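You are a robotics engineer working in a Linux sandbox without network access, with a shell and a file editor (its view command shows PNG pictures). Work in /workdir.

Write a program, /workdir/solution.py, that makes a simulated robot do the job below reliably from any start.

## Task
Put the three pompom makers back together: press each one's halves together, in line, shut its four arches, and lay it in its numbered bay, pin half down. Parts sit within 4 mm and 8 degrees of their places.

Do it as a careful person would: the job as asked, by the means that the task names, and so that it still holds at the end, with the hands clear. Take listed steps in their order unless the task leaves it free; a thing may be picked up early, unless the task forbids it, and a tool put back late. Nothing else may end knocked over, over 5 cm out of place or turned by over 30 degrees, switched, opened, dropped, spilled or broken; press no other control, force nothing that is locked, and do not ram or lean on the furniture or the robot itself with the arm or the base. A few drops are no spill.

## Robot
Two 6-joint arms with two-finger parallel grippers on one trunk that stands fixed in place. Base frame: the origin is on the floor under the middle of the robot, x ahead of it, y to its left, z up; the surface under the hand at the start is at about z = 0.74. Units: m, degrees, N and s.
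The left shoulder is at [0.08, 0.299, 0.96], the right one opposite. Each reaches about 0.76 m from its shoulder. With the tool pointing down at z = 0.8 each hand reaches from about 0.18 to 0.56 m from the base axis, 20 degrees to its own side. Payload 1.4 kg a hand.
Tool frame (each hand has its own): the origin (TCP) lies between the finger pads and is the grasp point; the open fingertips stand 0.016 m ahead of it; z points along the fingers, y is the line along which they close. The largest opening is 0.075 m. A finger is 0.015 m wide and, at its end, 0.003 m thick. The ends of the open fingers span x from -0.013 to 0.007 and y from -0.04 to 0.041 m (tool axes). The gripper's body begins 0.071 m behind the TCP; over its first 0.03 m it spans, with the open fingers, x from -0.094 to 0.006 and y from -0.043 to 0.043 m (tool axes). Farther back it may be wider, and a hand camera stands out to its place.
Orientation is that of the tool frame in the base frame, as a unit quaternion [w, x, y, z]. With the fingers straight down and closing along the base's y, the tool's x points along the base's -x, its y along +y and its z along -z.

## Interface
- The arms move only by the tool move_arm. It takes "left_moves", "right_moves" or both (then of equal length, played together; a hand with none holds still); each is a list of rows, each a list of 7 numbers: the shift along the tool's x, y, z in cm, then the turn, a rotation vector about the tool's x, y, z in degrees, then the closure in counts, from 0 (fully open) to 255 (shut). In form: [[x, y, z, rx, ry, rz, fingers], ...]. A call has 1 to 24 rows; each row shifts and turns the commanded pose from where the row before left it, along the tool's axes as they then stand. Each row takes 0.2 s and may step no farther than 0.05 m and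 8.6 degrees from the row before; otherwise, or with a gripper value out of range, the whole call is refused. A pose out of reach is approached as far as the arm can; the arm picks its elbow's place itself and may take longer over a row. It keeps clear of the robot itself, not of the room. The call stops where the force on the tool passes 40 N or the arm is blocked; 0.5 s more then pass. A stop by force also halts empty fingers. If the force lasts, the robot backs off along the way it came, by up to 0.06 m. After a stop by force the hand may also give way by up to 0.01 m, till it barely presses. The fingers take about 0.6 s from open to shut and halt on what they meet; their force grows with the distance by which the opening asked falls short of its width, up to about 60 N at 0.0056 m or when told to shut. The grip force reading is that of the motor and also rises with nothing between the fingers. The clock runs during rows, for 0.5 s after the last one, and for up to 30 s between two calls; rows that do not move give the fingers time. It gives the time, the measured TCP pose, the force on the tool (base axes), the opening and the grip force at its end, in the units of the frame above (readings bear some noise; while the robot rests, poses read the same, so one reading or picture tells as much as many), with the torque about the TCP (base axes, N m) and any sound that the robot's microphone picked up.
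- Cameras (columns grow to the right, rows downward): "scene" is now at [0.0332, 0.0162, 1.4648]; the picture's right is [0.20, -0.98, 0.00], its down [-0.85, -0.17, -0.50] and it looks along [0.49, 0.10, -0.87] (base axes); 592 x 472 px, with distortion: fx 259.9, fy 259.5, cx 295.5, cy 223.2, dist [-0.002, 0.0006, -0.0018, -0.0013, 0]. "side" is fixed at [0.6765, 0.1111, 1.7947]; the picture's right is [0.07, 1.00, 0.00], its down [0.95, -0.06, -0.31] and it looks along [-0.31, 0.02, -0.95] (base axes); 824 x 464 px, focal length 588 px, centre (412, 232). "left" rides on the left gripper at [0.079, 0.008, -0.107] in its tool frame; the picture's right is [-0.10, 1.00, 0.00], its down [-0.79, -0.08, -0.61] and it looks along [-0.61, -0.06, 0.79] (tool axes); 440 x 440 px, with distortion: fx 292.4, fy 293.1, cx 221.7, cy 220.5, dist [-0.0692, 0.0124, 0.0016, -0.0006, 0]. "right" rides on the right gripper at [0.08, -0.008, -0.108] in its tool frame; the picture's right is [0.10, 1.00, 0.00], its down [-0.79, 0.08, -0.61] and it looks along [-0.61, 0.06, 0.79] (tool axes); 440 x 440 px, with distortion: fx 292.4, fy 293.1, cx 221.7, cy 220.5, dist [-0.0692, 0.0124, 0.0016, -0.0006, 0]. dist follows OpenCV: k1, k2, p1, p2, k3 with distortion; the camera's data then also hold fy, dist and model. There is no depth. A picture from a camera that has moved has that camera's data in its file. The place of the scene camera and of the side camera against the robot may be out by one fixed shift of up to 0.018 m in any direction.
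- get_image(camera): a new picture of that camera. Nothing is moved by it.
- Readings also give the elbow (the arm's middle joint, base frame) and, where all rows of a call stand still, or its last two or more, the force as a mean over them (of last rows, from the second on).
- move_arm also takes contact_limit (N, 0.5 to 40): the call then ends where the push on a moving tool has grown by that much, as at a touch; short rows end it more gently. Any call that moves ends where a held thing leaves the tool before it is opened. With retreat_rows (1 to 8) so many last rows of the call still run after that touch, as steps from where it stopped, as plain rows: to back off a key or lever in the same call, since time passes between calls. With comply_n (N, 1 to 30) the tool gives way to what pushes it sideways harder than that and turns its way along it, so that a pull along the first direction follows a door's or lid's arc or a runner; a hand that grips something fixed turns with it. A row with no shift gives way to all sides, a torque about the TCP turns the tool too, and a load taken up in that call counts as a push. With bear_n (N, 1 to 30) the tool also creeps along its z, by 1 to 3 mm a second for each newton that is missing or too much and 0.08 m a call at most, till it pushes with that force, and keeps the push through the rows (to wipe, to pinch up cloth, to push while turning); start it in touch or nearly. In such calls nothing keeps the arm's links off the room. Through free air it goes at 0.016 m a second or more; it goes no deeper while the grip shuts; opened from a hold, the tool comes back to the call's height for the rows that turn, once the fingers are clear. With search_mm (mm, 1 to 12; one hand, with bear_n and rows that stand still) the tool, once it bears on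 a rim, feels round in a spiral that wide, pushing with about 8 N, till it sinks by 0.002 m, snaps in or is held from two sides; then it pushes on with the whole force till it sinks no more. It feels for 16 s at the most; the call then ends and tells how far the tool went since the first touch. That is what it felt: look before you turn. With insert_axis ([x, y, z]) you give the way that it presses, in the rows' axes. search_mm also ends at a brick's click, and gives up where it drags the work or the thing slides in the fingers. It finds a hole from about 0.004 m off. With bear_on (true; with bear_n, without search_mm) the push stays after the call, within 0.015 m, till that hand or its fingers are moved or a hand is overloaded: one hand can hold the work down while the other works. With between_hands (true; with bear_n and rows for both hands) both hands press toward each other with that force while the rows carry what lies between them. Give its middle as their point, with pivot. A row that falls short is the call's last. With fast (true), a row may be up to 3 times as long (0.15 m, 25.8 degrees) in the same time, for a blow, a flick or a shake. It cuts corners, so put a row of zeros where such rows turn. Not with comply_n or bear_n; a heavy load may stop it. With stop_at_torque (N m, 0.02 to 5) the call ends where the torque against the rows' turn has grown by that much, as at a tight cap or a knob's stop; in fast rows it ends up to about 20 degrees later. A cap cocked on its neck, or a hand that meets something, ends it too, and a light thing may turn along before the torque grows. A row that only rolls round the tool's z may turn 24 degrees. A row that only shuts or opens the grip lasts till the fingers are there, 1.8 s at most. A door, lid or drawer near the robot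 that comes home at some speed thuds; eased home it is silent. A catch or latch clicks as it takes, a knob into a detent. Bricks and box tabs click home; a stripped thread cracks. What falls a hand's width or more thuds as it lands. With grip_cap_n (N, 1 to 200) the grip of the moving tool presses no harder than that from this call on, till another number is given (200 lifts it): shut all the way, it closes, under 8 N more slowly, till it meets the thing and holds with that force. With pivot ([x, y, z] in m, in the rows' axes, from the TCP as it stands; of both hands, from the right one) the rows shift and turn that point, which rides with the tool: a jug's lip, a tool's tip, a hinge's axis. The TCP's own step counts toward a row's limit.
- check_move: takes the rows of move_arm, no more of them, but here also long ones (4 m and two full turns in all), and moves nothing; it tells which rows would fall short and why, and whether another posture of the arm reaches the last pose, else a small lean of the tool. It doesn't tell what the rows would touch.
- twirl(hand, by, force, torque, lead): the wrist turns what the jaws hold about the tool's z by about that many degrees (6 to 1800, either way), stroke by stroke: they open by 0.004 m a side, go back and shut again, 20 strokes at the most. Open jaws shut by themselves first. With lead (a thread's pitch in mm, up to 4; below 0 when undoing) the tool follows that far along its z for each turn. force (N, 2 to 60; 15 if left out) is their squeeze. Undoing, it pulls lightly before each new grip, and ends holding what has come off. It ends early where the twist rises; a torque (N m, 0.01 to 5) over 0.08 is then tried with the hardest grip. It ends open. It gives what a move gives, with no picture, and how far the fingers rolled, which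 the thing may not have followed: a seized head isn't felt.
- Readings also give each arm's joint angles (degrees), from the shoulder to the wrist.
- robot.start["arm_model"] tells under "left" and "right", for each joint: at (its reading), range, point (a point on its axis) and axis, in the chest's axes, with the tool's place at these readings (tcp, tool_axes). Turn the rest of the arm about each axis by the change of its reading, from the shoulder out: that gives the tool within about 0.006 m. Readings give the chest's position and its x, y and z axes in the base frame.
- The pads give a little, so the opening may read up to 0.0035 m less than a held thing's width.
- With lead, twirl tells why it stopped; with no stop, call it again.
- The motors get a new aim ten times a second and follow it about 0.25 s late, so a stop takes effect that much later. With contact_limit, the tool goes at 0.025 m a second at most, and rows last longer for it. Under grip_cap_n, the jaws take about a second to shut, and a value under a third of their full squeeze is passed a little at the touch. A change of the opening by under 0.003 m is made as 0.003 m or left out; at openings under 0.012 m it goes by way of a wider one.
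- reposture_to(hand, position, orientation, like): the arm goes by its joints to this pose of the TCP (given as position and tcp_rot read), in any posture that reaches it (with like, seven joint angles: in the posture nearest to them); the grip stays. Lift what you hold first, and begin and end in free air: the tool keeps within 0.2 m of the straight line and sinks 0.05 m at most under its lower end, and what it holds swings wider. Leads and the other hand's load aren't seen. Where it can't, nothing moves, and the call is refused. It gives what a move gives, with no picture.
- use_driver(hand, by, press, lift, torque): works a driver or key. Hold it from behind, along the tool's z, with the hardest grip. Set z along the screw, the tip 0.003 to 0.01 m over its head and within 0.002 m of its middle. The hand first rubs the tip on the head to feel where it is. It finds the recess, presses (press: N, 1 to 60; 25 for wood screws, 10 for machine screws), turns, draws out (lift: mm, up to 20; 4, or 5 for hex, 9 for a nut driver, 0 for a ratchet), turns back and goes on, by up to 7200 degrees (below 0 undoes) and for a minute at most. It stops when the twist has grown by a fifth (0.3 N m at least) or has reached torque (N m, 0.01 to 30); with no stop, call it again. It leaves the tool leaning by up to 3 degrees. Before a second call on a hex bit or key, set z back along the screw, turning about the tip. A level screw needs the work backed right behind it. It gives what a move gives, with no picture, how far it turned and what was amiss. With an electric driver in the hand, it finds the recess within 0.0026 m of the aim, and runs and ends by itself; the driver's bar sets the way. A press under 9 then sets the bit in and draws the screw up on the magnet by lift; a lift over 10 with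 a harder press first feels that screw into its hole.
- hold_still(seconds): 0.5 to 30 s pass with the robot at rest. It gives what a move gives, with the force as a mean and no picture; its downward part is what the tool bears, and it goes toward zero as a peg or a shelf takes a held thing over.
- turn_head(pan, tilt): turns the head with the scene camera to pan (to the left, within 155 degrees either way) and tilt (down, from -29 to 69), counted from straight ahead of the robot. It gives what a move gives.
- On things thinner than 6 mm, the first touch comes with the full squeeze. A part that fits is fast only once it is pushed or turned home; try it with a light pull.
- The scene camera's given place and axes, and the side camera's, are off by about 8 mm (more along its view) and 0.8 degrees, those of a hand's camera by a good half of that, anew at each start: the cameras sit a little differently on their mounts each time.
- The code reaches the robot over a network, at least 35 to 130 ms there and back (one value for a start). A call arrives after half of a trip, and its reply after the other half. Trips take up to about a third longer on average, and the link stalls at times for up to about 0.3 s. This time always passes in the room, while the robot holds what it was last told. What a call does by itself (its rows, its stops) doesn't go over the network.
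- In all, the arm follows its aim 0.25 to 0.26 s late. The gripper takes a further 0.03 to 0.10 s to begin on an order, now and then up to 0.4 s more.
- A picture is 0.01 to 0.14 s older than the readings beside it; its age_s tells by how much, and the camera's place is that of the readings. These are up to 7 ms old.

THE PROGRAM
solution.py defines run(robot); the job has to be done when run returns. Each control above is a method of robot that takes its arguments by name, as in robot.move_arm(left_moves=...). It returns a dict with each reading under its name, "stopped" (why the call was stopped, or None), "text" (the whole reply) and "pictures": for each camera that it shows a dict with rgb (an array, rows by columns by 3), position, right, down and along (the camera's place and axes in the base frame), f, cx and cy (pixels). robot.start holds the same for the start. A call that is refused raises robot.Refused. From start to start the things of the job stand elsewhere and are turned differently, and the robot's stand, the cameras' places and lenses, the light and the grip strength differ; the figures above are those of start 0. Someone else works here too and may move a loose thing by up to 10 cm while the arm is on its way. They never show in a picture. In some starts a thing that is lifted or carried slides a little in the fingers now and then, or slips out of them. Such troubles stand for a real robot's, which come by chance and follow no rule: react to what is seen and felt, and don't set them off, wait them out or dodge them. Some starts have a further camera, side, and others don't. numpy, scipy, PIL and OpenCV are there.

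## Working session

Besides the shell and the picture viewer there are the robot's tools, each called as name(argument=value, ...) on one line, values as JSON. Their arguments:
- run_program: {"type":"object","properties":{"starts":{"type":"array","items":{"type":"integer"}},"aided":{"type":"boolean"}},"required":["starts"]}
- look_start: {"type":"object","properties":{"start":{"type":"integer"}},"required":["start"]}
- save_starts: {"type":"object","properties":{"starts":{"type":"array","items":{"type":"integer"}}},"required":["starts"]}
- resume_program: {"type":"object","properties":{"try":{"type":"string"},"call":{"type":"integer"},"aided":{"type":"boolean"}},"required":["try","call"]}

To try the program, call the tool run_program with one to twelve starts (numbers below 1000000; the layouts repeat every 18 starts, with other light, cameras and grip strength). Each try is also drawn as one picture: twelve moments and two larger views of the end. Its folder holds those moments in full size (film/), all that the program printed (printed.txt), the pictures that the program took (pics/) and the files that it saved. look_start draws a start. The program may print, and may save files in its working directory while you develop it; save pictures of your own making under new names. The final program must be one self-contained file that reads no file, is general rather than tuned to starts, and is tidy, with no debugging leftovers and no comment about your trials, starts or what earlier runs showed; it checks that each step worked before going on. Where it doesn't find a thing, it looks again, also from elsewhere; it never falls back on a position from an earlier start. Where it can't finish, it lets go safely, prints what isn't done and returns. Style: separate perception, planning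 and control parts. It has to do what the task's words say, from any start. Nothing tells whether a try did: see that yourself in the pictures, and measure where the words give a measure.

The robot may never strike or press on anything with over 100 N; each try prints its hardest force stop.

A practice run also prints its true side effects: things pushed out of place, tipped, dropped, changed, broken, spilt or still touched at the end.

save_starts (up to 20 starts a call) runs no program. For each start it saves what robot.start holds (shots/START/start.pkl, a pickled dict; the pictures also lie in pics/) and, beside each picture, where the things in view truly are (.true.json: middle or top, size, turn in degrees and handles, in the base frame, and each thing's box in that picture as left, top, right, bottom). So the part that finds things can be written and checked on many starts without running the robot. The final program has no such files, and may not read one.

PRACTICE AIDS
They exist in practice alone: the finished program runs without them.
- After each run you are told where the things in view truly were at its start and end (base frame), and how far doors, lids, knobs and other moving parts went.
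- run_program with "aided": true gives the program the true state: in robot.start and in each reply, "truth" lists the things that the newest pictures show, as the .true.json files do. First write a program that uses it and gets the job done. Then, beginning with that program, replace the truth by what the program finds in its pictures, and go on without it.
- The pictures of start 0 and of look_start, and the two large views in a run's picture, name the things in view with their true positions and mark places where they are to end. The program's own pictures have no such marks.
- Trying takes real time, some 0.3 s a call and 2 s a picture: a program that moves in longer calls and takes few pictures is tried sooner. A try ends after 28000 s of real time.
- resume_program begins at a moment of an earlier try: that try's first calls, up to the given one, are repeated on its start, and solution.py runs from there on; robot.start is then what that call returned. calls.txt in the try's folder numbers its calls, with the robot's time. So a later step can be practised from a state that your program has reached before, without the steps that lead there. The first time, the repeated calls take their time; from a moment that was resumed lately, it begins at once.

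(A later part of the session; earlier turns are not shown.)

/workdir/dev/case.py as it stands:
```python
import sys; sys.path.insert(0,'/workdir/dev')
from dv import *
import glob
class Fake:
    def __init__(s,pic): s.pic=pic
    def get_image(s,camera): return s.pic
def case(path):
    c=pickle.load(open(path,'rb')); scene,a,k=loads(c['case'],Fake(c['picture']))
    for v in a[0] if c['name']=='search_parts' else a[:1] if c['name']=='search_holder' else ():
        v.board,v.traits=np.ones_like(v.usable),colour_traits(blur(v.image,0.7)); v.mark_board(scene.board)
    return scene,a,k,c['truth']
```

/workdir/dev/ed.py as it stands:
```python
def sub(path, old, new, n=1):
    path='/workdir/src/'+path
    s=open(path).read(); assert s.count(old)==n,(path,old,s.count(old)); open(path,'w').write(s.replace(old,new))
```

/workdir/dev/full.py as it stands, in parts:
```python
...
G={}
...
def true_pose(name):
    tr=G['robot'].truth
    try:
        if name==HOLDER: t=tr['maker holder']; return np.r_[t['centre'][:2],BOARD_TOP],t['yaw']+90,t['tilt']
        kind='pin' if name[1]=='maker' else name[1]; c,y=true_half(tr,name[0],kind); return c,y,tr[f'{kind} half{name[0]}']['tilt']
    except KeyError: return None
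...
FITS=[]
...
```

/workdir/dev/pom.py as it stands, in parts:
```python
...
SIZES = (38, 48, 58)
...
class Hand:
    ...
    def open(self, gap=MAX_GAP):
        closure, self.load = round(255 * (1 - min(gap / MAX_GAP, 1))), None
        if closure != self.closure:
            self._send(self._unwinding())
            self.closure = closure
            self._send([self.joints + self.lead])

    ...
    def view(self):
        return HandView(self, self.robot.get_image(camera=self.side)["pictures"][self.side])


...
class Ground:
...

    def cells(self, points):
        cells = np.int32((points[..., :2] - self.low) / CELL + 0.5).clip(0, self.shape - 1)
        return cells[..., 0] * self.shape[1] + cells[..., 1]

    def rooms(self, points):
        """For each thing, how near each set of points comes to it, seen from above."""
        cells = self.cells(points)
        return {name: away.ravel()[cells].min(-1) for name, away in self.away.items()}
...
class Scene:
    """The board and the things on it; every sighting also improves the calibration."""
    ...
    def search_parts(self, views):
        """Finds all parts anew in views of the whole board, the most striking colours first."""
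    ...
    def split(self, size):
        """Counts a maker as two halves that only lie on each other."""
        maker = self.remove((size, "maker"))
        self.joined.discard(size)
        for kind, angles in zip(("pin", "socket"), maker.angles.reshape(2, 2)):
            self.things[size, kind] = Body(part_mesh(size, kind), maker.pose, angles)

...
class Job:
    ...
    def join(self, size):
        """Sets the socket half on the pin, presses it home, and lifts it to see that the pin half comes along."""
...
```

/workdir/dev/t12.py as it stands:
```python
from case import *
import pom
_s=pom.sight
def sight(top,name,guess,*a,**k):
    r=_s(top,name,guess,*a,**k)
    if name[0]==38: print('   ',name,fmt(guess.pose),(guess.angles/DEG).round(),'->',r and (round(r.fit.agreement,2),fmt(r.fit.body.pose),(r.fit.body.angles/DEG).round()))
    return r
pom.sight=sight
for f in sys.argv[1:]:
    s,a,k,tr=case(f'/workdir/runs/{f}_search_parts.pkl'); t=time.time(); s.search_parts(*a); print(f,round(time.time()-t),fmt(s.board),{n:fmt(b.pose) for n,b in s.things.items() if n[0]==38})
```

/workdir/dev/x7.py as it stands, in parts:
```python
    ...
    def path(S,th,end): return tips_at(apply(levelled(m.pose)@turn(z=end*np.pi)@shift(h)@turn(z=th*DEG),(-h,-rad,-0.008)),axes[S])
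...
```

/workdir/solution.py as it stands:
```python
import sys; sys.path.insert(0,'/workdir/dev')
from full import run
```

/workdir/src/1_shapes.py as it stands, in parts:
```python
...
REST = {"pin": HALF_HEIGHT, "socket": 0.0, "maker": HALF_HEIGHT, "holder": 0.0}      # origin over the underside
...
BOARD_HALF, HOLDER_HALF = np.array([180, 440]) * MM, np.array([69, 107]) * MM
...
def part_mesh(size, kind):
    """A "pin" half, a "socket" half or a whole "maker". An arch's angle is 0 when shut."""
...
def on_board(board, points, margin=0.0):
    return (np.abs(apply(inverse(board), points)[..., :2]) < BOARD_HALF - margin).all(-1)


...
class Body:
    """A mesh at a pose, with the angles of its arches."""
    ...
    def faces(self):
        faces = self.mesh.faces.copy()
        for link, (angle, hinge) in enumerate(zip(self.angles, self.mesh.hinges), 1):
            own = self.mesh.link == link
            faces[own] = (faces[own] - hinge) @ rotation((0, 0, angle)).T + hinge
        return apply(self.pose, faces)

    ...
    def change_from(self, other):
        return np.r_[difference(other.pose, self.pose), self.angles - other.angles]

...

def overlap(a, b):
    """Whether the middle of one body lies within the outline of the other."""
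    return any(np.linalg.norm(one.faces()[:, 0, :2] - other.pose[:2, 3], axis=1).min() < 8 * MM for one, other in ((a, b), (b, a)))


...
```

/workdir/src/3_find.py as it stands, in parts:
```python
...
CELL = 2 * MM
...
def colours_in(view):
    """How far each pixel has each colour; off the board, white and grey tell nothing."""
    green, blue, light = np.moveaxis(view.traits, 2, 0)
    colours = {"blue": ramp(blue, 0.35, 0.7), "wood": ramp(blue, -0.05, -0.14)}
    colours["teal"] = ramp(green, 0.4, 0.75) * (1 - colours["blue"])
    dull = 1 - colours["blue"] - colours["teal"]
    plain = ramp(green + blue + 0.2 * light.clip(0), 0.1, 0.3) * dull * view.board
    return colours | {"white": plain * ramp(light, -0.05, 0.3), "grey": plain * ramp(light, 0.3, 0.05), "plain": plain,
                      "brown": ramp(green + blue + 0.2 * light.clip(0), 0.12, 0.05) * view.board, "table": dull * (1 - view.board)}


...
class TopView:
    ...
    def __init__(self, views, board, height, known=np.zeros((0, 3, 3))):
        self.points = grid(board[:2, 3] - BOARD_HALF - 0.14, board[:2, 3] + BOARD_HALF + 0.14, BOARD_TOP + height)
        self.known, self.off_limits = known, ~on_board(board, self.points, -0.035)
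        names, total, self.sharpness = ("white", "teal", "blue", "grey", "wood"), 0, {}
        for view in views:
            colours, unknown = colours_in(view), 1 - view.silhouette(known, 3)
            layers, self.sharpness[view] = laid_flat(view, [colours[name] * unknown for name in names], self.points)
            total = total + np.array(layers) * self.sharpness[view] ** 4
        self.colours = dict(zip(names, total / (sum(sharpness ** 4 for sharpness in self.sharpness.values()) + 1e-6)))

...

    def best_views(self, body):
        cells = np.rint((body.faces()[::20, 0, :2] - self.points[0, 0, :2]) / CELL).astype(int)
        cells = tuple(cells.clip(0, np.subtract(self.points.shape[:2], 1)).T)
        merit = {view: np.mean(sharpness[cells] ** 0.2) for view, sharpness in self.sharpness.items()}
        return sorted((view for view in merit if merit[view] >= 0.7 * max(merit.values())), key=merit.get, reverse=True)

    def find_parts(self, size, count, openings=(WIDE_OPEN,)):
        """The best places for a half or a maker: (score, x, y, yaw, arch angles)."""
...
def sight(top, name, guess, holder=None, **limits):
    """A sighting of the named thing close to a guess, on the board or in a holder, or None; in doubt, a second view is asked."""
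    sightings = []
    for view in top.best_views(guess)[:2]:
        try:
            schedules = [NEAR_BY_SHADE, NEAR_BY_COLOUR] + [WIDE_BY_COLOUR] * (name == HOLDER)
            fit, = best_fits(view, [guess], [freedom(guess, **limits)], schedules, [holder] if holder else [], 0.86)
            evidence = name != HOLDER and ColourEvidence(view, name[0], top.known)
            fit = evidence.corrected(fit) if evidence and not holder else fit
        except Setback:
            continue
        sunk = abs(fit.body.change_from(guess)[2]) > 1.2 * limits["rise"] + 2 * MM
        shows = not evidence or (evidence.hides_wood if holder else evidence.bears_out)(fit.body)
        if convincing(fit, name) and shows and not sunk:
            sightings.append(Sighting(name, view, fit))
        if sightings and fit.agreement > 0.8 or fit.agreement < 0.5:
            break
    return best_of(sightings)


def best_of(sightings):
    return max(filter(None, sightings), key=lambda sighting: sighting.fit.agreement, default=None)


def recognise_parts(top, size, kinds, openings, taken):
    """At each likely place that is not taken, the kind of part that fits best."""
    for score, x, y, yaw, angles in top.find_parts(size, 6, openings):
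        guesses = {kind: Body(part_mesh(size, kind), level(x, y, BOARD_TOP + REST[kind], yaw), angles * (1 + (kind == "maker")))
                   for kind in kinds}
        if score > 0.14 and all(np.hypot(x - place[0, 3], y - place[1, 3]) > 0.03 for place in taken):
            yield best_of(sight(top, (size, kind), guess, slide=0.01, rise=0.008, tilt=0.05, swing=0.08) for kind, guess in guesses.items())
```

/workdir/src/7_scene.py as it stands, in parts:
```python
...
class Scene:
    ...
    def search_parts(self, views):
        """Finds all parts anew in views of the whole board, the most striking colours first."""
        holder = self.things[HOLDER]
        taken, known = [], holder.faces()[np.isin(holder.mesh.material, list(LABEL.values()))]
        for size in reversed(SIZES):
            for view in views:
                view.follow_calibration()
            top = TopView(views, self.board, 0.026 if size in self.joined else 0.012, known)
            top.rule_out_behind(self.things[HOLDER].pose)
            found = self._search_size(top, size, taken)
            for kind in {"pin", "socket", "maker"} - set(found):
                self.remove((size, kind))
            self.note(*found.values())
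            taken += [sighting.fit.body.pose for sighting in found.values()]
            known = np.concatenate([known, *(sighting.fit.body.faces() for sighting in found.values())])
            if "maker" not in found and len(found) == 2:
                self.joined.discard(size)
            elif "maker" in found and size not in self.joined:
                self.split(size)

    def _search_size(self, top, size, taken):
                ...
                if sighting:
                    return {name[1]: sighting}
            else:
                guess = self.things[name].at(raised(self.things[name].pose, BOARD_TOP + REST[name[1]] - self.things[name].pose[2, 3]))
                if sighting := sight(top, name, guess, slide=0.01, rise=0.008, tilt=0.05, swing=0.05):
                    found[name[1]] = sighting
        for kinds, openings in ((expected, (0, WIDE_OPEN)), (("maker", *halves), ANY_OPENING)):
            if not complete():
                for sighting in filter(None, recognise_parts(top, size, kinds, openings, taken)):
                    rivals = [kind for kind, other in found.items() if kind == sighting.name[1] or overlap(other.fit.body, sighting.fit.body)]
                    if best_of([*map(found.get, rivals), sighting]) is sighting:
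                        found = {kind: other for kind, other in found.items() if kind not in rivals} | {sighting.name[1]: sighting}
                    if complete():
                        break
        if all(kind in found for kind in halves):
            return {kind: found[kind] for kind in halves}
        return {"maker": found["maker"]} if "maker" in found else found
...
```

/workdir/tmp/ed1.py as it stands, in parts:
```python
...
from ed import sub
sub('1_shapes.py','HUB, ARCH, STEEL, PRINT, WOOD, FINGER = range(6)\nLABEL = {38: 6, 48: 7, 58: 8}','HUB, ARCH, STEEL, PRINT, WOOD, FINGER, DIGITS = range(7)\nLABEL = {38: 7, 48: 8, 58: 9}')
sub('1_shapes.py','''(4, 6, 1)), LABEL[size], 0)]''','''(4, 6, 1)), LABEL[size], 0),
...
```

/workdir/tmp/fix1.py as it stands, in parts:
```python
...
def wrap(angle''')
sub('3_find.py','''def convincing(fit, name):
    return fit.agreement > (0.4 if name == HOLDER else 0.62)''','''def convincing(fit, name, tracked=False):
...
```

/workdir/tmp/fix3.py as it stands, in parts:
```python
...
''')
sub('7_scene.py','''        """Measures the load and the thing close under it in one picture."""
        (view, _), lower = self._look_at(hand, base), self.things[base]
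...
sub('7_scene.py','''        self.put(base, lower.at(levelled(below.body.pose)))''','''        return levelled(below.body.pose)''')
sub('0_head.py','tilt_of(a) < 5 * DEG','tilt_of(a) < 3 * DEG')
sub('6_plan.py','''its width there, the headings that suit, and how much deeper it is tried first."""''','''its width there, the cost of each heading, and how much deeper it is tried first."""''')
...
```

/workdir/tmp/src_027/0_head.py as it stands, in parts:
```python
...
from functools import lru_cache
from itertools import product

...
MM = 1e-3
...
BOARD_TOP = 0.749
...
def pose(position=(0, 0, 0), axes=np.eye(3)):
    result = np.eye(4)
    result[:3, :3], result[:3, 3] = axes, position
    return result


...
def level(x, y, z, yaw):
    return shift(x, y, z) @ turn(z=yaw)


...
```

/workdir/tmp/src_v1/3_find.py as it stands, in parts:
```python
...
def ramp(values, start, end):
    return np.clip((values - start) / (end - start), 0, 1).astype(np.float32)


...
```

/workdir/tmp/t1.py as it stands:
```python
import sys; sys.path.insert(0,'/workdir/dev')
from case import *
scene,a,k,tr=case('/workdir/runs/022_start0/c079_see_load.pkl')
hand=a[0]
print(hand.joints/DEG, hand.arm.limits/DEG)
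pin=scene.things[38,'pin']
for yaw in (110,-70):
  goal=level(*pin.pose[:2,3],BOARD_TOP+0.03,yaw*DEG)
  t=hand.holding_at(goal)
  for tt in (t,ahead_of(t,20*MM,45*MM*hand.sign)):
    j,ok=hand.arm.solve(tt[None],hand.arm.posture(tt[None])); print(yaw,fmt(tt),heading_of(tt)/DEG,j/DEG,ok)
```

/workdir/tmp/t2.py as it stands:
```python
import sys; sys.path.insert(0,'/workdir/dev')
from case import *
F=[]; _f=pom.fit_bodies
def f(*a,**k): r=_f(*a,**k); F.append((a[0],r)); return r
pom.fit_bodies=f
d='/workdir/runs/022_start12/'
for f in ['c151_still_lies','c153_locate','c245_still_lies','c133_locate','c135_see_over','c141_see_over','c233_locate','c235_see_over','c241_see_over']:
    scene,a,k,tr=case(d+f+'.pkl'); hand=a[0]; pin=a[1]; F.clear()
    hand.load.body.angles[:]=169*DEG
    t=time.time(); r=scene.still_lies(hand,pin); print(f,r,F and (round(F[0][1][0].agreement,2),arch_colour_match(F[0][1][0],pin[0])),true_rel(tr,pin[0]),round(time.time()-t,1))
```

```bash
cd /workdir; python - <<'EOF'
import sys; sys.path.insert(0,'dev')
from ed import sub
sub('3_find.py','''    for score, x, y, yaw, angles in top.find_parts(size, 6, openings):
        guesses = {kind: Body(part_mesh(size, kind), level(x, y, BOARD_TOP + REST[kind], yaw), angles * (1 + (kind == "maker")))
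                   for kind in kinds}
        if score > 0.14 and all(np.hypot(x - place[0, 3], y - place[1, 3]) > 0.03 for place in taken):
            yield best_of(sight(top, (size, kind), guess, slide=0.01, rise=0.008, tilt=0.05, swing=0.08) for kind, guess in guesses.items())
''','''    taken = list(taken)
    for score, x, y, yaw, angles in top.find_parts(size, 12, openings):
        guesses = {kind: Body(part_mesh(size, kind), level(x, y, BOARD_TOP + REST[kind], yaw), angles * (1 + (kind == "maker")))
                   for kind in kinds}
        if score > 0.14 and not any(covers(body, (x, y), 12 * MM) for body in taken):
            sighting = best_of(sight(top, (size, kind), guess, slide=0.01, rise=0.008, tilt=0.05, swing=0.08)
                               for kind, guess in guesses.items())
            if sighting and sighting.fit.agreement > 0.9:
                taken.append(sighting.fit.body)
            yield sighting
''')
sub('1_shapes.py','''def overlap(a, b):
    """Whether the middle of one body lies within the outline of the other."""
    return any(np.linalg.norm(one.faces()[:, 0, :2] - other.pose[:2, 3], axis=1).min() < 8 * MM for one, other in ((a, b), (b, a)))
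''','''def covers(body, point, within=8 * MM):
    """Whether a point lies this close to the body, seen from above."""
    return np.linalg.norm(body.faces()[:, 0, :2] - point, axis=1).min() < within


def overlap(a, b):
    return covers(a, b.pose[:2, 3]) or covers(b, a.pose[:2, 3])
''')
sub('7_scene.py','taken += [sighting.fit.body.pose for sighting in found.values()]','taken += [sighting.fit.body for sighting in found.values()]')
sub('7_scene.py','filter(None, recognise_parts(top, size, kinds, openings, taken))','filter(None, islice(recognise_parts(top, size, kinds, openings, taken), 6))')
sub('0_head.py','from itertools import product','from itertools import islice, product')
sub('3_find.py','''        self.known, self.off_limits = known, ~on_board(board, self.points, -0.035)
''','''        self.known = known
        self.off_limits = ~on_board(board, self.points, -0.045) | (self.points[..., 0] > board[0, 3] + BOARD_HALF[0] - 0.012)
''')
sub('3_find.py','''    def best_views(self, body):
        cells = np.rint((body.faces()[::20, 0, :2] - self.points[0, 0, :2]) / CELL).astype(int)
        cells = tuple(cells.clip(0, np.subtract(self.points.shape[:2], 1)).T)
''','''    def cells(self, points):
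        cells = np.rint((points[..., :2] - self.points[0, 0, :2]) / CELL).astype(int)
        return tuple(cells.clip(0, np.subtract(self.points.shape[:2], 1)).T)

    def best_views(self, body):
        cells = self.cells(body.faces()[::20, 0])
''')
sub('3_find.py','''        sunk = abs(fit.body.change_from(guess)[2]) > 1.2 * limits["rise"] + 2 * MM
''','''        astray = abs(fit.body.change_from(guess)[2]) > 1.2 * limits["rise"] + 2 * MM or top.off_limits[top.cells(fit.body.pose[:3, 3])]
''')
sub('3_find.py','and shows and not sunk:','and shows and not astray:')
EOF
python dev/build.py; cd dev; export OMP_NUM_THREADS=1; python t12.py 030_start146/c019 030_start146/c223 029_start143/c121 | cut -c1-170
```

```text
    (38, 'pin') (374.0,118.0,16.0 yaw 15.0 tilt 0.0) [169. 169.] -> (0.97, '(376.1,117.0,11.7 yaw 15.4 tilt 0.1)', array([172., 168.]))
    (38, 'socket') (374.0,118.0,0.0 yaw 15.0 tilt 0.0) [169. 169.] -> (0.88, '(384.6,117.6,-9.5 yaw 16.3 tilt 4.6)', array([171., 167.]))
    (38, 'pin') (544.0,100.0,16.0 yaw 100.0 tilt 0.0) [  0. 169.] -> None
    (38, 'socket') (544.0,100.0,0.0 yaw 100.0 tilt 0.0) [  0. 169.] -> None
    (38, 'pin') (488.0,124.0,16.0 yaw 160.0 tilt 0.0) [169. 169.] -> None
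    (38, 'socket') (488.0,124.0,0.0 yaw 160.0 tilt 0.0) [169. 169.] -> None
    (38, 'maker') (374.0,118.0,16.0 yaw 15.0 tilt 0.0) [170. 170. 170. 170.] -> None
    (38, 'pin') (374.0,118.0,16.0 yaw 15.0 tilt 0.0) [170. 170.] -> (0.97, '(376.4,117.0,11.3 yaw 15.4 tilt 0.1)', array([172., 168.]))
    (38, 'socket') (374.0,118.0,0.0 yaw 15.0 tilt 0.0) [170. 170.] -> (0.88, '(384.7,117.6,-9.5 yaw 16.3 tilt 4.6)', array([171., 167.]))
    (38, 'maker') (418.0,102.0,16.0 yaw 125.0 tilt 0.0) [ 60. 100.  60. 100.] -> None
    (38, 'pin') (418.0,102.0,16.0 yaw 125.0 tilt 0.0) [ 60. 100.] -> None
    (38, 'socket') (418.0,102.0,0.0 yaw 125.0 tilt 0.0) [ 60. 100.] -> None
    (38, 'maker') (544.0,98.0,16.0 yaw 110.0 tilt 0.0) [  0. 150.   0. 150.] -> None
    (38, 'pin') (544.0,98.0,16.0 yaw 110.0 tilt 0.0) [  0. 150.] -> None
    (38, 'socket') (544.0,98.0,0.0 yaw 110.0 tilt 0.0) [  0. 150.] -> None
    (38, 'maker') (338.0,138.0,16.0 yaw 105.0 tilt 0.0) [ 0. 80.  0. 80.] -> None
    (38, 'pin') (338.0,138.0,16.0 yaw 105.0 tilt 0.0) [ 0. 80.] -> None
    (38, 'socket') (338.0,138.0,0.0 yaw 105.0 tilt 0.0) [ 0. 80.] -> None
    (38, 'maker') (504.0,132.0,16.0 yaw 170.0 tilt 0.0) [170. 120. 170. 120.] -> None
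    (38, 'pin') (504.0,132.0,16.0 yaw 170.0 tilt 0.0) [170. 120.] -> None
    (38, 'socket') (504.0,132.0,0.0 yaw 170.0 tilt 0.0) [170. 120.] -> None
    (38, 'maker') (542.0,122.0,16.0 yaw 110.0 tilt 0.0) [  0. 160.   0. 160.] -> None
    (38, 'pin') (542.0,122.0,16.0 yaw 110.0 tilt 0.0) [  0. 160.] -> None
    (38, 'socket') (542.0,122.0,0.0 yaw 110.0 tilt 0.0) [  0. 160.] -> None
030_start146/c019 22 (378.0,-66.0,0.0 yaw 0.0 tilt 0.0) {(38, 'pin'): '(377.3,116.9,12.8 yaw 15.2 tilt 0.2)'}
    (38, 'socket') (555.3,90.8,0.0 yaw 89.4 tilt 3.8) [ -4. 165.] -> None
    (38, 'pin') (377.3,117.0,16.0 yaw 15.3 tilt 0.2) [172. 168.] -> (0.97, '(379.5,116.5,8.4 yaw 15.1 tilt 0.7)', array([172., 168.]))
    (38, 'pin') (376.0,118.0,16.0 yaw 15.0 tilt 0.0) [169. 169.] -> (0.97, '(379.4,116.5,8.6 yaw 15.1 tilt 0.7)', array([172., 168.]))
    (38, 'socket') (376.0,118.0,0.0 yaw 15.0 tilt 0.0) [169. 169.] -> (0.88, '(384.7,116.4,-7.9 yaw 15.8 tilt 5.5)', array([172., 167.]))
    (38, 'maker') (376.0,118.0,16.0 yaw 15.0 tilt 0.0) [170. 170. 170. 170.] -> None
    (38, 'pin') (376.0,118.0,16.0 yaw 15.0 tilt 0.0) [170. 170.] -> (0.97, '(379.5,116.5,8.3 yaw 15.1 tilt 0.8)', array([172., 168.]))
    (38, 'socket') (376.0,118.0,0.0 yaw 15.0 tilt 0.0) [170. 170.] -> (0.88, '(384.6,116.3,-7.8 yaw 15.7 tilt 5.4)', array([172., 167.]))
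    (38, 'maker') (418.0,100.0,16.0 yaw 125.0 tilt 0.0) [ 60. 170.  60. 170.] -> None
    (38, 'pin') (418.0,100.0,16.0 yaw 125.0 tilt 0.0) [ 60. 170.] -> None
    (38, 'socket') (418.0,100.0,0.0 yaw 125.0 tilt 0.0) [ 60. 170.] -> None
    (38, 'maker') (322.0,122.0,16.0 yaw 150.0 tilt 0.0) [170.  30. 170.  30.] -> None
    (38, 'pin') (322.0,122.0,16.0 yaw 150.0 tilt 0.0) [170.  30.] -> None
    (38, 'socket') (322.0,122.0,0.0 yaw 150.0 tilt 0.0) [170.  30.] -> None
    (38, 'maker') (342.0,136.0,16.0 yaw 100.0 tilt 0.0) [ 0. 80.  0. 80.] -> None
    (38, 'pin') (342.0,136.0,16.0 yaw 100.0 tilt 0.0) [ 0. 80.] -> None
    (38, 'socket') (342.0,136.0,0.0 yaw 100.0 tilt 0.0) [ 0. 80.] -> None
030_start146/c223 12 (378.0,-66.0,0.0 yaw 0.0 tilt 0.0) {(38, 'pin'): '(379.8,116.4,9.3 yaw 15.1 tilt 0.7)'}
    (38, 'socket') (426.6,25.8,0.0 yaw 119.6 tilt 2.0) [170. 166.] -> (0.85, '(422.9,26.3,10.6 yaw 119.7 tilt 1.7)', array([171., 165.]))
    (38, 'pin') (419.6,22.6,16.0 yaw 119.5 tilt 1.8) [175. 165.] -> (0.77, '(423.3,26.0,22.4 yaw 119.5 tilt 2.2)', array([171., 166.]))
    (38, 'pin') (422.0,24.0,16.0 yaw 120.0 tilt 0.0) [169. 169.] -> (0.77, '(423.5,25.7,22.0 yaw 119.7 tilt 2.6)', array([171., 166.]))
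    (38, 'socket') (422.0,24.0,0.0 yaw 120.0 tilt 0.0) [169. 169.] -> (0.85, '(422.7,26.6,11.0 yaw 119.7 tilt 1.6)', array([171., 165.]))
    (38, 'pin') (686.0,56.0,16.0 yaw 95.0 tilt 0.0) [  0. 169.] -> None
    (38, 'socket') (686.0,56.0,0.0 yaw 95.0 tilt 0.0) [  0. 169.] -> None
    (38, 'pin') (704.0,-2.0,16.0 yaw 95.0 tilt 0.0) [169.   0.] -> None
    (38, 'socket') (704.0,-2.0,0.0 yaw 95.0 tilt 0.0) [169.   0.] -> None
    (38, 'pin') (688.0,80.0,16.0 yaw 95.0 tilt 0.0) [  0. 169.] -> None
    (38, 'socket') (688.0,80.0,0.0 yaw 95.0 tilt 0.0) [  0. 169.] -> None
    (38, 'pin') (702.0,22.0,16.0 yaw 95.0 tilt 0.0) [169.   0.] -> None
    (38, 'socket') (702.0,22.0,0.0 yaw 95.0 tilt 0.0) [169.   0.] -> None
    (38, 'pin') (698.0,-322.0,16.0 yaw 85.0 tilt 0.0) [169. 169.] -> None
    (38, 'socket') (698.0,-322.0,0.0 yaw 85.0 tilt 0.0) [169. 169.] -> None
    (38, 'maker') (420.0,24.0,16.0 yaw 125.0 tilt 0.0) [160. 170. 160. 170.] -> (0.82, '(422.6,28.3,15.3 yaw 119.6 tilt 0.8)', array([171., 168., 169., 165.]))
    (38, 'pin') (420.0,24.0,16.0 yaw 125.0 tilt 0.0) [160. 170.] -> (0.77, '(423.7,25.4,21.5 yaw 119.9 tilt 2.8)', array([170., 165.]))
    (38, 'socket') (420.0,24.0,0.0 yaw 125.0 tilt 0.0) [160. 170.] -> (0.85, '(422.8,26.5,10.9 yaw 119.8 tilt 1.6)', array([171., 165.]))
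    (38, 'maker') (686.0,56.0,16.0 yaw 95.0 tilt 0.0) [  0. 170.   0. 170.] -> None
    (38, 'pin') (686.0,56.0,16.0 yaw 95.0 tilt 0.0) [  0. 170.] -> None
    (38, 'socket') (686.0,56.0,0.0 yaw 95.0 tilt 0.0) [  0. 170.] -> None
    (38, 'maker') (704.0,-2.0,16.0 yaw 95.0 tilt 0.0) [170.   0. 170.   0.] -> None
    (38, 'pin') (704.0,-2.0,16.0 yaw 95.0 tilt 0.0) [170.   0.] -> None
    (38, 'socket') (704.0,-2.0,0.0 yaw 95.0 tilt 0.0) [170.   0.] -> None
    (38, 'maker') (438.0,40.0,16.0 yaw 135.0 tilt 0.0) [170. 130. 170. 130.] -> (0.84, '(423.2,26.3,10.2 yaw 121.2 tilt 1.0)', array([171., 164., 168., 162.]))
    (38, 'pin') (438.0,40.0,16.0 yaw 135.0 tilt 0.0) [170. 130.] -> (0.73, '(425.7,25.0,19.4 yaw 123.4 tilt 2.2)', array([167., 157.]))
    (38, 'socket') (438.0,40.0,0.0 yaw 135.0 tilt 0.0) [170. 130.] -> (0.85, '(423.3,26.4,10.6 yaw 120.5 tilt 2.0)', array([170., 164.]))
    (38, 'maker') (680.0,80.0,16.0 yaw 100.0 tilt 0.0) [ 10. 170.  10. 170.] -> None
    (38, 'pin') (680.0,80.0,16.0 yaw 100.0 tilt 0.0) [ 10. 170.] -> None
    (38, 'socket') (680.0,80.0,0.0 yaw 100.0 tilt 0.0) [ 10. 170.] -> None
    (38, 'maker') (696.0,-320.0,16.0 yaw 95.0 tilt 0.0) [150. 170. 150. 170.] -> None
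    (38, 'pin') (696.0,-320.0,16.0 yaw 95.0 tilt 0.0) [150. 170.] -> None
    (38, 'socket') (696.0,-320.0,0.0 yaw 95.0 tilt 0.0) [150. 170.] -> None
029_start143/c121 26 (552.0,-144.0,0.0 yaw 0.0 tilt 0.0) {(38, 'pin'): '(423.3,26.0,22.4 yaw 119.5 tilt 2.2)', (38, 'socket'): '(422.9,26.3,10.6 yaw 119.7 tilt 1.7)'}
```

```bash
cd /workdir; python - <<'EOF'
import json,glob,numpy as np
for n in range(18):
    T={}
    for f in glob.glob(f'shots/{n}/**/*.true.json',recursive=True):
        t=json.load(open(f)); t=t if isinstance(t,list) else t.get('things',t)
        for x in t: T[x['name']+(str(round(x['size'][0]*1000-31)) if ' half' in x['name'] else '')]=x
    if 'work board' not in T: print(n,'no board'); continue
    b=np.array(T['work board']['centre'][:2])
    print(n,b,T['work board']['yaw'],np.round((np.array(T['maker holder']['centre'][:2])-b)*1e3),T['maker holder']['yaw'],' '.join(f"{np.round((np.array(v['centre'][:2])-b)*1e3).astype(int)}" for k,v in T.items() if ' half' in k))
EOF
cat dev/t2.sh; cat dev/t1.py
```

```text
0 [0.436 0.07 ] -90.0 [94. -3.] -90.0 [-50 133] [  5 428] [ 14 274] [ -90 -302] [-104  -62] [  41 -240]
1 [ 0.436 -0.08 ] -90.0 [94. -3.] -90.0 [-69 142] [-33 451] [-41 259] [-84 -73] [ -37 -225] [ -42 -383]
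2 [ 0.386 -0.08 ] -90.0 [94. -3.] -90.0 [-16 196] [ 23 379] [  4 286] [  -6 -446] [-84 -28] [ -47 -288]
3 no board
4 [ 0.436 -0.08 ] -90.0 [94. -3.] -90.0 [-102  223] [-21 423] [-85 321] [ -46 -346] [-103   33] [  -9 -230]
5 [0.386 0.02 ] -90.0 [94. -3.] -90.0 [-103  113] [ -6 433] [ 30 309] [  58 -392] [  19 -170] [ -46 -279]
#!/bin/bash
cd /workdir/dev; export OMP_NUM_THREADS=1
python t2.py 0 "$@" > ../tmp/t2_0.txt 2>&1 & python t2.py 1 "$@" > ../tmp/t2_1.txt 2>&1; wait; sort ../tmp/t2_[01].txt | cut -c1-260
"""Re-runs saved locate cases."""
from case import *
import full, pom
from full import FITS, fits_text, err, short, G
class R: n=0; last={}
def one(path,out=None):
    s,a,k,tr=case(path); r=R(); r.truth=tr; G['robot']=r; G['log']=open('/dev/null','w'); FITS.clear()
    name=a[1]; t=time.time()
    try: Scene.locate.__wrapped__(s,*a,**k); ok='ok  '
    except Setback as e: ok='FAIL'
    if not FITS: print(path[-35:],'no fit'); return
    v,gs,fs=max(FITS,key=lambda e:e[2][0].agreement) if ok=='FAIL' else min(FITS,key=lambda e:np.abs(np.sort(e[2][0].body.angles)-np.sort(s.things[name].angles)).sum()-1e-4*e[2][0].agreement)
    print(path.split('/')[-2][4:],path.split('/')[-1][:4],short(name),ok,f'{time.time()-t:.1f}s',' '.join(f'{e[2][0].agreement:.2f}' for e in FITS),fd(difference(gs[0].pose,fs[0].body.pose)),(fs[0].body.angles/DEG).round(),err(name,fs[0].body.pose),name!=HOLDER and full.angles(name[0]),flush=True)
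    if out: v.camera=v.cam0; v.usable=v.usable*(0.3+0.7*v.board); overlay(v,[f.body for f in fs],out)
if __name__=='__main__':
    os.chdir('/workdir/tmp')
    for i,x in enumerate(sys.argv[1:]):
        r,n=x.split(':'); one(glob.glob(f'/workdir/runs/{r if "_" in r else "023_start"+r}/c{int(n):03d}_locate.pkl')[0],f'/workdir/tmp/t{i}.jpg')Traceback (most recent call last):
  File "<stdin>", line 9, in <module>
KeyError: 'maker holder'
```

```bash
cd /workdir/dev; cat > e14.py <<'EOF'
"""Jumps of untouched halves (moves by the other person)."""
from case import *
import re
for d in sorted(glob.glob('/workdir/runs/0[23]*')):
    fs=sorted(glob.glob(d+'/c*.pkl'))
    if not fs: continue
    prev={}; b=None
    log=open(d+'/log.txt').read() if os.path.exists(d+'/log.txt') else ''
    for f in fs:
        try: tr=pickle.load(open(f,'rb'))['truth']
        except Exception: continue
        if 'work board' in tr: b=np.array(tr['work board']['centre'][:2])
        n=int(f.split('/')[-1][1:4])
        for k,v in tr.items():
            if ' half' in k or k=='maker holder':
                c=np.array(v['centre'][:2]); tag=k[0]+k[-2:]
                touched=[int(m) for m in re.findall(r'#(\d+) t=\d+  load . '+tag,log)]
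                if k in prev and np.linalg.norm(c-prev[k])>0.02 and n<min(touched or [9999]) and not (k[0]=='p' and n>min([int(m) for m in re.findall(r'#(\d+) t=\d+  load . m'+k[-2:],log)] or [9999])-25):
                    print(d[-12:],n,k,((prev[k]-b)*1e3).round(),'->',((c-b)*1e3).round(),v['centre'][2],v['tilt'])
                prev[k]=c
EOF
timeout 500 python e14.py
```

```text
023_start101 46 socket half38 [   0. -431.] -> [  31. -402.] 0.757 0
023_start101 53 socket half38 [  31. -402.] -> [  67. -367.] 0.757 0
s/023_start3 863 socket half38 [   8. -434.] -> [-310. -302.] 0.008 1
025_start110 44 pin half38 [-16. 196.] -> [ -3. 246.] 0.762 0
025_start112 24 socket half48 [-103.   33.] -> [-133.  -14.] 0.757 0
025_start116 52 socket half48 [-54. -94.] -> [ -62. -165.] 0.757 0
026_start114 219 socket half48 [  39. -165.] -> [ -17. -142.] 0.757 0
026_start115 24 pin half38 [-63. 238.] -> [-98. 145.] 0.762 0
026_start118 50 socket half38 [ -82. -350.] -> [ -31. -413.] 0.757 0
027_start109 400 socket half58 [ -42. -383.] -> [ -81. -311.] 0.757 0
027_start115 24 pin half38 [-63. 238.] -> [-38. 302.] 0.762 0
027_start115 30 pin half38 [-38. 302.] -> [-27. 329.] 0.762 0
027_start140 100 pin half48 [ 45. 357.] -> [110.   6.] 0.774 7
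027_start140 100 pin half58 [-15. 262.] -> [104. -65.] 0.77 0
027_start140 100 socket half48 [  35. -173.] -> [108.   6.] 0.786 7
027_start140 100 socket half58 [  46. -265.] -> [104. -65.] 0.782 0
027_start140 103 pin half48 [106.  11.] -> [63. 42.] 0.844 3
027_start140 103 socket half48 [105.  11.] -> [62. 43.] 0.856 3
027_start140 103 pin half48 [63. 42.] -> [97. 12.] 0.778 9
027_start140 103 socket half48 [62. 43.] -> [98. 11.] 0.79 9
027_start140 115 pin half48 [110.   9.] -> [ 45. 357.] 0.762 0
027_start140 115 pin half58 [104. -65.] -> [-15. 262.] 0.762 0
027_start140 115 socket half48 [109.   6.] -> [  35. -173.] 0.757 0
027_start140 115 socket half58 [104. -65.] -> [  46. -265.] 0.757 0
027_start140 364 socket half48 [  35. -173.] -> [ -35. -161.] 0.757 0
030_start149 465 socket half58 [ -46. -279.] -> [-109. -282.] 0.757 0
030_start152 46 pin half48 [ 63. 312.] -> [ 16. 375.] 0.762 0
```

```bash
cd /workdir; python - <<'EOF'
import sys; sys.path.insert(0,'dev')
from ed import sub
sub('3_find.py','''    """How far each pixel has each colour; off the board, white and grey tell nothing."""''','''    """How far each pixel has each colour; off the board, on the bright table, white tells nothing."""''')
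sub('3_find.py','''    plain = ramp(green + blue + 0.2 * light.clip(0), 0.1, 0.3) * dull * view.board
    return colours | {"white": plain * ramp(light, -0.05, 0.3), "grey": plain * ramp(light, 0.3, 0.05), "plain": plain,
                      "brown": ramp(green + blue + 0.2 * light.clip(0), 0.12, 0.05) * view.board, "table": dull * (1 - view.board)}
''','''    paleness = green + blue + 0.2 * light.clip(0)
    plain, table = ramp(paleness, 0.1, 0.3) * dull * view.board, dull * (1 - view.board)
    return colours | {"white": plain * ramp(light, -0.05, 0.3), "brown": ramp(paleness, 0.12, 0.05) * view.board,
                      "grey": plain * ramp(light, 0.3, 0.05) + table * ramp(light, 0.5, 0.2), "plain": plain, "table": table}
''')
sub('3_find.py','''        self.known = known
        self.off_limits = ~on_board(board, self.points, -0.045) | (self.points[..., 0] > board[0, 3] + BOARD_HALF[0] - 0.012)
''','''        self.known, self.off_limits = known, ~on_board(board, self.points, (0.012, -0.045))
''')
EOF
python dev/build.py; cd dev; cat > t13.py <<'EOF'
"""Re-runs the first survey of each saved try."""
from case import *
import full
from full import G,err,short
class R: n=0; last={}
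seen={}
for d in sorted(glob.glob('/workdir/runs/0[23]*')):
    fs=sorted(glob.glob(d+'/c0[12]*search_parts.pkl'))
    if fs and int(d.split('/')[-1][:3])>=23: seen[int(d.split('start')[1])]=fs[0]
k,m=int(sys.argv[1]),int(sys.argv[2]); only=[int(x) for x in sys.argv[3:]]
for i,(n,f) in enumerate(sorted(seen.items())):
    if i%m!=k or only and n not in only: continue
    try: s,a,kw,tr=case(f)
    except Exception as e: print(n,'unloadable',e); continue
    r=R(); r.truth=tr; G['robot']=r; t=time.time(); full.FITS.clear()
    Scene.search_parts.__wrapped__(s,*a); out=[]
    for size in SIZES:
        for kind in('pin','socket'):
            b=s.things.get((size,kind)); tp=full.true_pose((size,kind))
            out.append('MISSING' if b is None else '?' if tp is None else f"{np.linalg.norm(b.pose[:2,3]-tp[0][:2])*1e3:.0f}")
    print(n,n%18,f'{time.time()-t:.0f}s',len(full.FITS),' '.join(out),flush=True)
EOF
export OMP_NUM_THREADS=1; (timeout 570 python t13.py 0 2 > ../tmp/a.txt 2>&1 & timeout 570 python t13.py 1 2 > ../tmp/b.txt 2>&1; wait); sort -n ../tmp/a.txt ../tmp/b.txt
```

```text
0 0 9s 20 7 7 6 4 6 ?
3 3 10s 24 6 8 6 8 6 6
101 11 9s 20 2 4 3 2 2 4
104 14 9s 23 10 15 22 7 14 ?
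105 15 9s 22 5 18 9 14 5 13
109 1 10s 21 6 5 10 5 5 4
110 2 8s 18 7 6 3 2 2 3
112 4 11s 26 17 17 16 15 14 15
113 5 9s 21 14 16 20 15 23 14
114 6 8s 19 13 7 10 9 6 8
115 7 11s 28 6 5 8 5 8 3
116 8 9s 20 15 14 8 9 13 17
117 9 9s 22 2 5 3 4 2 4
118 10 11s 25 9 13 9 6 8 9
120 12 9s 20 7 4 11 6 11 ?
121 13 10s 20 4 6 2 1 3 4
124 16 9s 21 0 5 1 1 2 ?
125 17 9s 22 3 3 7 5 3 3
126 0 9s 21 4 6 8 2 6 3
129 3 10s 25 7 5 5 9 6 9
134 8 9s 23 17 14 9 10 15 17
137 11 8s 19 3 2 2 2 1 3
138 12 10s 21 8 2 11 4 10 ?
140 14 9s 19 14 5 23 10 20 ?
141 15 10s 22 4 16 5 11 9 11
143 17 9s 23 10 5 18 7 18 6
146 2 9s 19 7 4 3 2 2 3
149 5 10s 20 20 13 19 18 20 18
152 8 10s 25 4 9 6 8 5 12
155 11 9s 20 5 7 7 5 1 8
160 16 10s 22 1 6 2 2 1 ?
```

```bash
cd /workdir/dev; export OMP_NUM_THREADS=1; python t1.py 030_start152:46 030_start143:80 030_start143:614 029_start129:25 | cut -c1-150; cd ..; cp solution.py dev/wrapper.py; cp dev/pom.py solution.py
```

```text
start152 c046 p48 FAIL 3.1s 0.01 0.00 0.01 [3.1 43.5 -19.4 | -11.0 9.0 3.3] [177. 171.] err [ 47.81 -24.68 -19.21] -1 tt0 [170.0, 169.0, 168.0, 170.0]
Traceback (most recent call last):
  File "/workdir/dev/t1.py", line 18, in <module>
    r,n=x.split(':'); one(glob.glob(f'/workdir/runs/{r if "_" in r else "023_start"+r}/c{int(n):03d}_locate.pkl')[0],f'/workdir/tmp/t{i}.jpg')
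                          ~~~~~~~~~~~~~~~~~~~~~~~~~~~~~~~~~~~~~~~~~~~~~~~~~~~~~~~~~~~~~~~~~~~~~~~~~~~~~~~~~~~~~~~^^^
IndexError: list index out of range
```

run_program(starts=[164,161])

```text
start 164: the program ran to its end; ended at 2685 s after 960 calls; force stops 0; side effects: none; picture: runs/031_start164/film.png
truly, at the start (base frame, m): pin half middle [0.37, 0.116, 0.762], turned 16.0 degrees; pin half middle [0.409, 0.299, 0.762], turned 18.0 degrees; pin half middle [0.39, 0.206, 0.762], turned 174.0 degrees; socket half middle [0.38, -0.526, 0.755], turned 125.0 degrees; socket half middle [0.302, -0.108, 0.757], turned -121.0 degrees; socket half middle [0.339, -0.368, 0.757], turned 8.0 degrees; teal second upper arch middle [0.334, -0.051, 0.754], turned to 170.0 degrees (shut 0.0, open 180.0); teal first upper arch middle [0.269, -0.165, 0.754], turned to 168.0 degrees (shut 0.0, open 180.0); work board middle [0.386, -0.08, 0.744], turned -90.0 degrees; blue first lower arch middle [0.314, 0.213, 0.761], turned to 168.0 degrees (shut 0.0, open 180.0); white second lower arch middle [0.317, 0.101, 0.76], turned to 168.0 degrees (shut 0.0, open 180.0); white first lower arch middle [0.422, 0.133, 0.76], turned to 172.0 degrees (shut 0.0, open 180.0); teal second lower arch middle [0.347, 0.277, 0.76], turned to 169.0 degrees (shut 0.0, open 180.0); maker holder middle [0.48, -0.083, 0.759], turned -90.0 degrees; blue second lower arch middle [0.466, 0.201, 0.761], turned to 170.0 degrees (shut 0.0, open 180.0); teal first lower arch middle [0.47, 0.321, 0.76], turned to 170.0 degrees (shut 0.0, open 180.0)
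truly, at the end (base frame, m): pin half middle [0.39, 0.125, 0.762], turned 59.0 degrees; pin half middle [0.49, -0.073, 0.77], turned -180.0 degrees; pin half middle [0.49, -0.145, 0.77], turned 180.0 degrees; socket half middle [0.38, -0.526, 0.755], turned 125.0 degrees; socket half middle [0.49, -0.073, 0.782], turned 0.0 degrees; socket half middle [0.49, -0.145, 0.782], turned 180.0 degrees; white first upper arch middle [0.35, -0.481, 0.756], turned to 165.7 degrees (shut 0.0, open 180.0); white second upper arch middle [0.413, -0.57, 0.748], turned to 170.7 degrees (shut 0.0, open 180.0); white first lower arch middle [0.396, 0.125, 0.76], turned to 0.0 degrees (shut 0.0, open 180.0); blue second upper arch middle [0.494, -0.155, 0.778], turned to 0.0 degrees (shut 0.0, open 180.0); blue second lower arch middle [0.494, -0.155, 0.769], turned to -0.0 degrees (shut 0.0, open 180.0); pompom kit box middle [0.294, -0.859, 0.758], turned 3.0 degrees; blue first upper arch middle [0.487, -0.136, 0.778], turned to 0.0 degrees (shut 0.0, open 180.0); white second lower arch middle [0.366, 0.076, 0.76], turned to 180.0 degrees (shut 0.0, open 180.0)
truly, parts that move: teal second upper arch turns from 0 (shut) to 180 (open) degrees: 170 at the start, -0 to 177.2 on the way, 0 at the end; teal first upper arch turns from 0 (shut) to 180 (open) degrees: 168 at the start, -0 to 173.6 on the way, -0 at the end; blue first lower arch turns from 0 (shut) to 180 (open) degrees: 168 at the start, -0 to 180 on the way, 0 at the end; white second lower arch turns from 0 (shut) to 180 (open) degrees: 168 at the start, 127.1 to 180 on the way, 180 at the end; white first lower arch turns from 0 (shut) to 180 (open) degrees: 172 at the start, -0 to 180 on the way, 0 at the end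; teal second lower arch turns from 0 (shut) to 180 (open) degrees: 169 at the start, -0 to 169 on the way, -0 at the end; blue second lower arch turns from 0 (shut) to 180 (open) degrees: 170 at the start, -0 to 180 on the way, -0 at the end; teal first lower arch turns from 0 (shut) to 180 (open) degrees: 170 at the start, -0 to 180 on the way, 0 at the end
Looking again, because not all parts were found.
Looking again, because not all parts were found.
Looking again, because not all parts were found.
Looking again, because the 48 mm maker is not where it was.
Looking again, because the 48 mm maker is not where it was.
Looking again, because the 48 mm maker is not where it was.
Looking again, because the 48 mm maker is not where it was.
Looking again, because not all parts were found.
Looking again, because not all parts were found.
Looking again, because not all parts were found.
Looking again, because a place is out of reach.
Looking again, because the 58 mm socket half is not over the 58 mm pin half.
Looking again, because not all parts were found.
Looking again, because not all parts were found.
Looking again, because not all parts were found.
Looking again, because not all parts were found.
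Looking again, because not all parts were found.
Looking again, because not all parts were found.
Looking again, because not all parts were found.
Looking again, because not all parts were found.
The 38 mm maker is NOT done.
The 48 mm maker lies shut in its bay.
The 58 mm maker lies shut in its bay.

start 161: the program ran to its end; ended at 953 s after 505 calls; force stops 0; side effects: none; picture: runs/031_start161/film.png
truly, at the start (base frame, m): pin half middle [0.471, -0.031, 0.762], turned 146.0 degrees; pin half middle [0.584, 0.271, 0.762], turned 176.0 degrees; pin half middle [0.521, 0.132, 0.762], turned 6.0 degrees; socket half middle [0.469, -0.532, 0.757], turned -157.0 degrees; socket half middle [0.477, -0.195, 0.757], turned 110.0 degrees; socket half middle [0.538, -0.381, 0.757], turned 36.0 degrees; teal first upper arch middle [0.453, -0.134, 0.754], turned to 168.0 degrees (shut 0.0, open 180.0); teal second upper arch middle [0.502, -0.256, 0.754], turned to 170.0 degrees (shut 0.0, open 180.0); white first lower arch middle [0.425, -0.001, 0.76], turned to 172.0 degrees (shut 0.0, open 180.0); white second lower arch middle [0.516, -0.062, 0.76], turned to 168.0 degrees (shut 0.0, open 180.0); work board middle [0.536, -0.13, 0.744], turned -90.0 degrees; blue second upper arch middle [0.478, -0.427, 0.754], turned to 169.0 degrees (shut 0.0, open 180.0); teal first lower arch middle [0.519, 0.274, 0.76], turned to 170.0 degrees (shut 0.0, open 180.0); maker holder middle [0.63, -0.133, 0.759], turned -90.0 degrees; blue first upper arch middle [0.598, -0.334, 0.754], turned to 170.0 degrees (shut 0.0, open 180.0); blue second lower arch middle [0.446, 0.121, 0.761], turned to 170.0 degrees (shut 0.0, open 180.0)
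truly, at the end (base frame, m): pin half middle [0.641, -0.058, 0.77], turned 180.0 degrees; pin half middle [0.639, -0.122, 0.77], turned 179.0 degrees; pin half middle [0.639, -0.197, 0.77], turned -1.0 degrees; socket half middle [0.641, -0.058, 0.782], turned 0.0 degrees; socket half middle [0.639, -0.122, 0.782], turned 179.0 degrees; socket half middle [0.639, -0.197, 0.782], turned 180.0 degrees
truly, parts that move: teal first upper arch turns from 0 (shut) to 180 (open) degrees: 168 at the start, -0 to 168 on the way, 0 at the end; teal second upper arch turns from 0 (shut) to 180 (open) degrees: 170 at the start, -0 to 170 on the way, 0 at the end; white first lower arch turns from 0 (shut) to 180 (open) degrees: 172 at the start, -0 to 172.4 on the way, 0 at the end; white second lower arch turns from 0 (shut) to 180 (open) degrees: 168 at the start, -0 to 168 on the way, 0 at the end; blue second upper arch turns from 0 (shut) to 180 (open) degrees: 169 at the start, -0 to 169 on the way, 0 at the end; teal first lower arch turns from 0 (shut) to 180 (open) degrees: 170 at the start, -0 to 170 on the way, 0 at the end; blue first upper arch turns from 0 (shut) to 180 (open) degrees: 170 at the start, -0 to 170.1 on the way, -0 at the end; blue second lower arch turns from 0 (shut) to 180 (open) degrees: 170 at the start, -0 to 170 on the way, 0 at the end
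The 38 mm maker lies shut in its bay.
The 48 mm maker lies shut in its bay.
The 58 mm maker lies shut in its bay.
```

View /workdir/runs/031_start164/film.png

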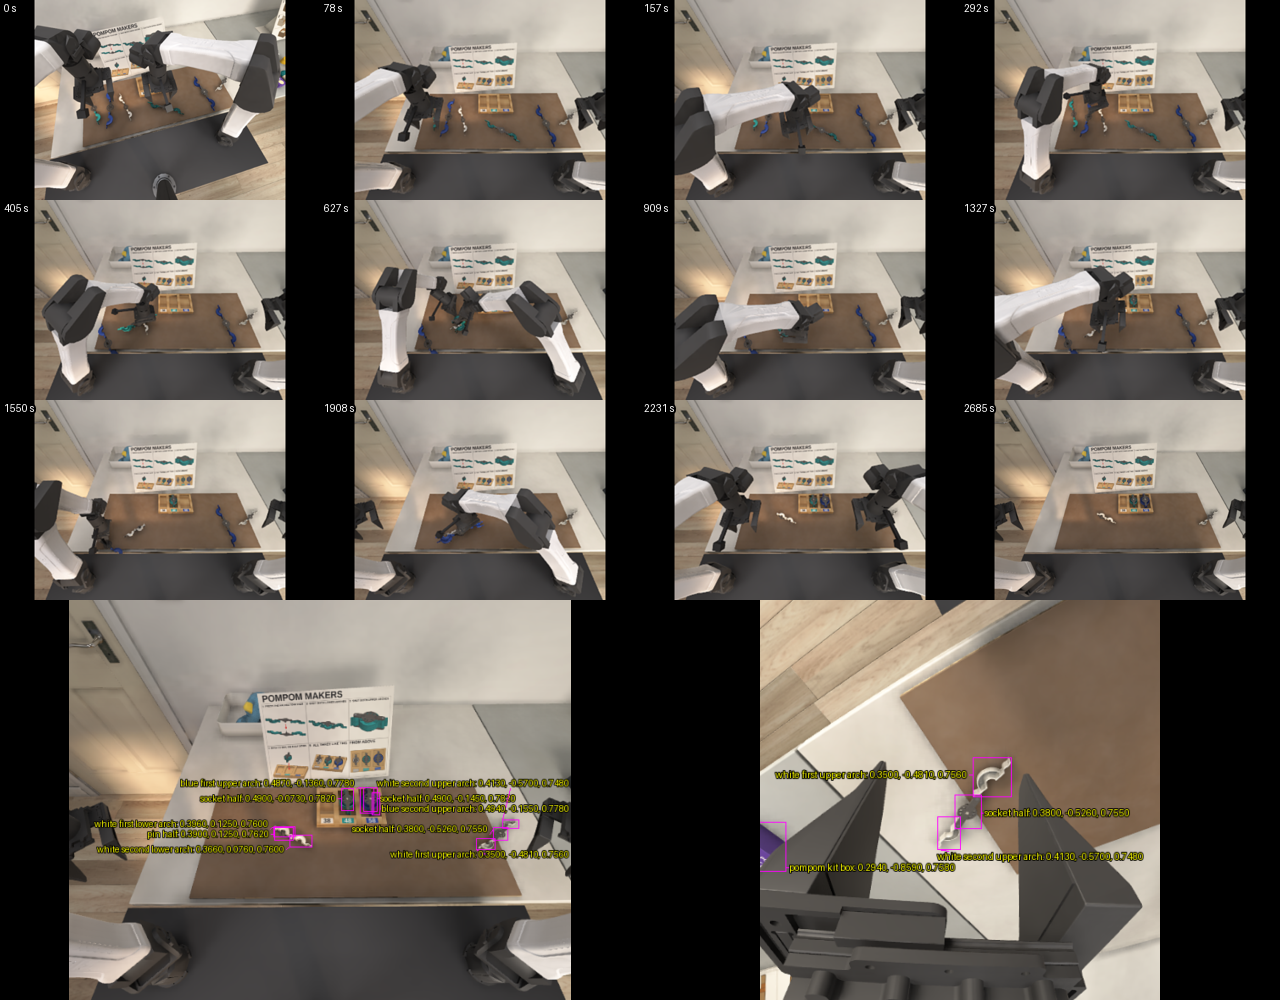

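```bash
cd /workdir; ls runs/031_start164 runs/031_start164/pics | head -40; ls runs/031_start164/pics | wc -l; head -30 runs/031_start164/calls.txt | cut -c1-150
```

```text
runs/031_start164:
calls.txt
film
film.png
pics
printed.txt
solution.py

runs/031_start164/pics:
000_left.json
000_left.png
000_right.json
000_right.png
000_scene.json
000_scene.png
000_side.json
000_side.png
002_left.json
002_left.png
005_right.json
005_right.png
007_scene.json
007_scene.png
011_left.json
011_left.png
014_left.json
014_left.png
016_left.json
016_left.png
019_right.json
019_right.png
022_right.json
022_right.png
024_right.json
024_right.png
033_left.json
033_left.png
036_left.json
036_left.png
038_left.json
518
1 4.4 s move_arm
2 4.6 s get_image
3 10.5 s move_arm
4 10.6 s get_image
5 12.8 s turn_head
6 12.9 s get_image
7 18.7 s move_arm
8 21.2 s move_arm
9 21.3 s get_image
10 27.1 s move_arm
11 27.2 s get_image
12 31.7 s move_arm
13 31.9 s get_image
14 36.9 s move_arm
15 37.2 s get_image
16 41.9 s move_arm
17 42.1 s get_image
18 46.8 s move_arm
19 47.0 s get_image
20 77.8 s move_arm
21 81.1 s move_arm
22 82.0 s move_arm
23 87.4 s move_arm
24 89.7 s move_arm
25 89.8 s get_image
26 96.5 s move_arm
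27 96.7 s get_image
28 101.3 s move_arm
29 101.5 s get_image
30 106.6 s move_arm
```

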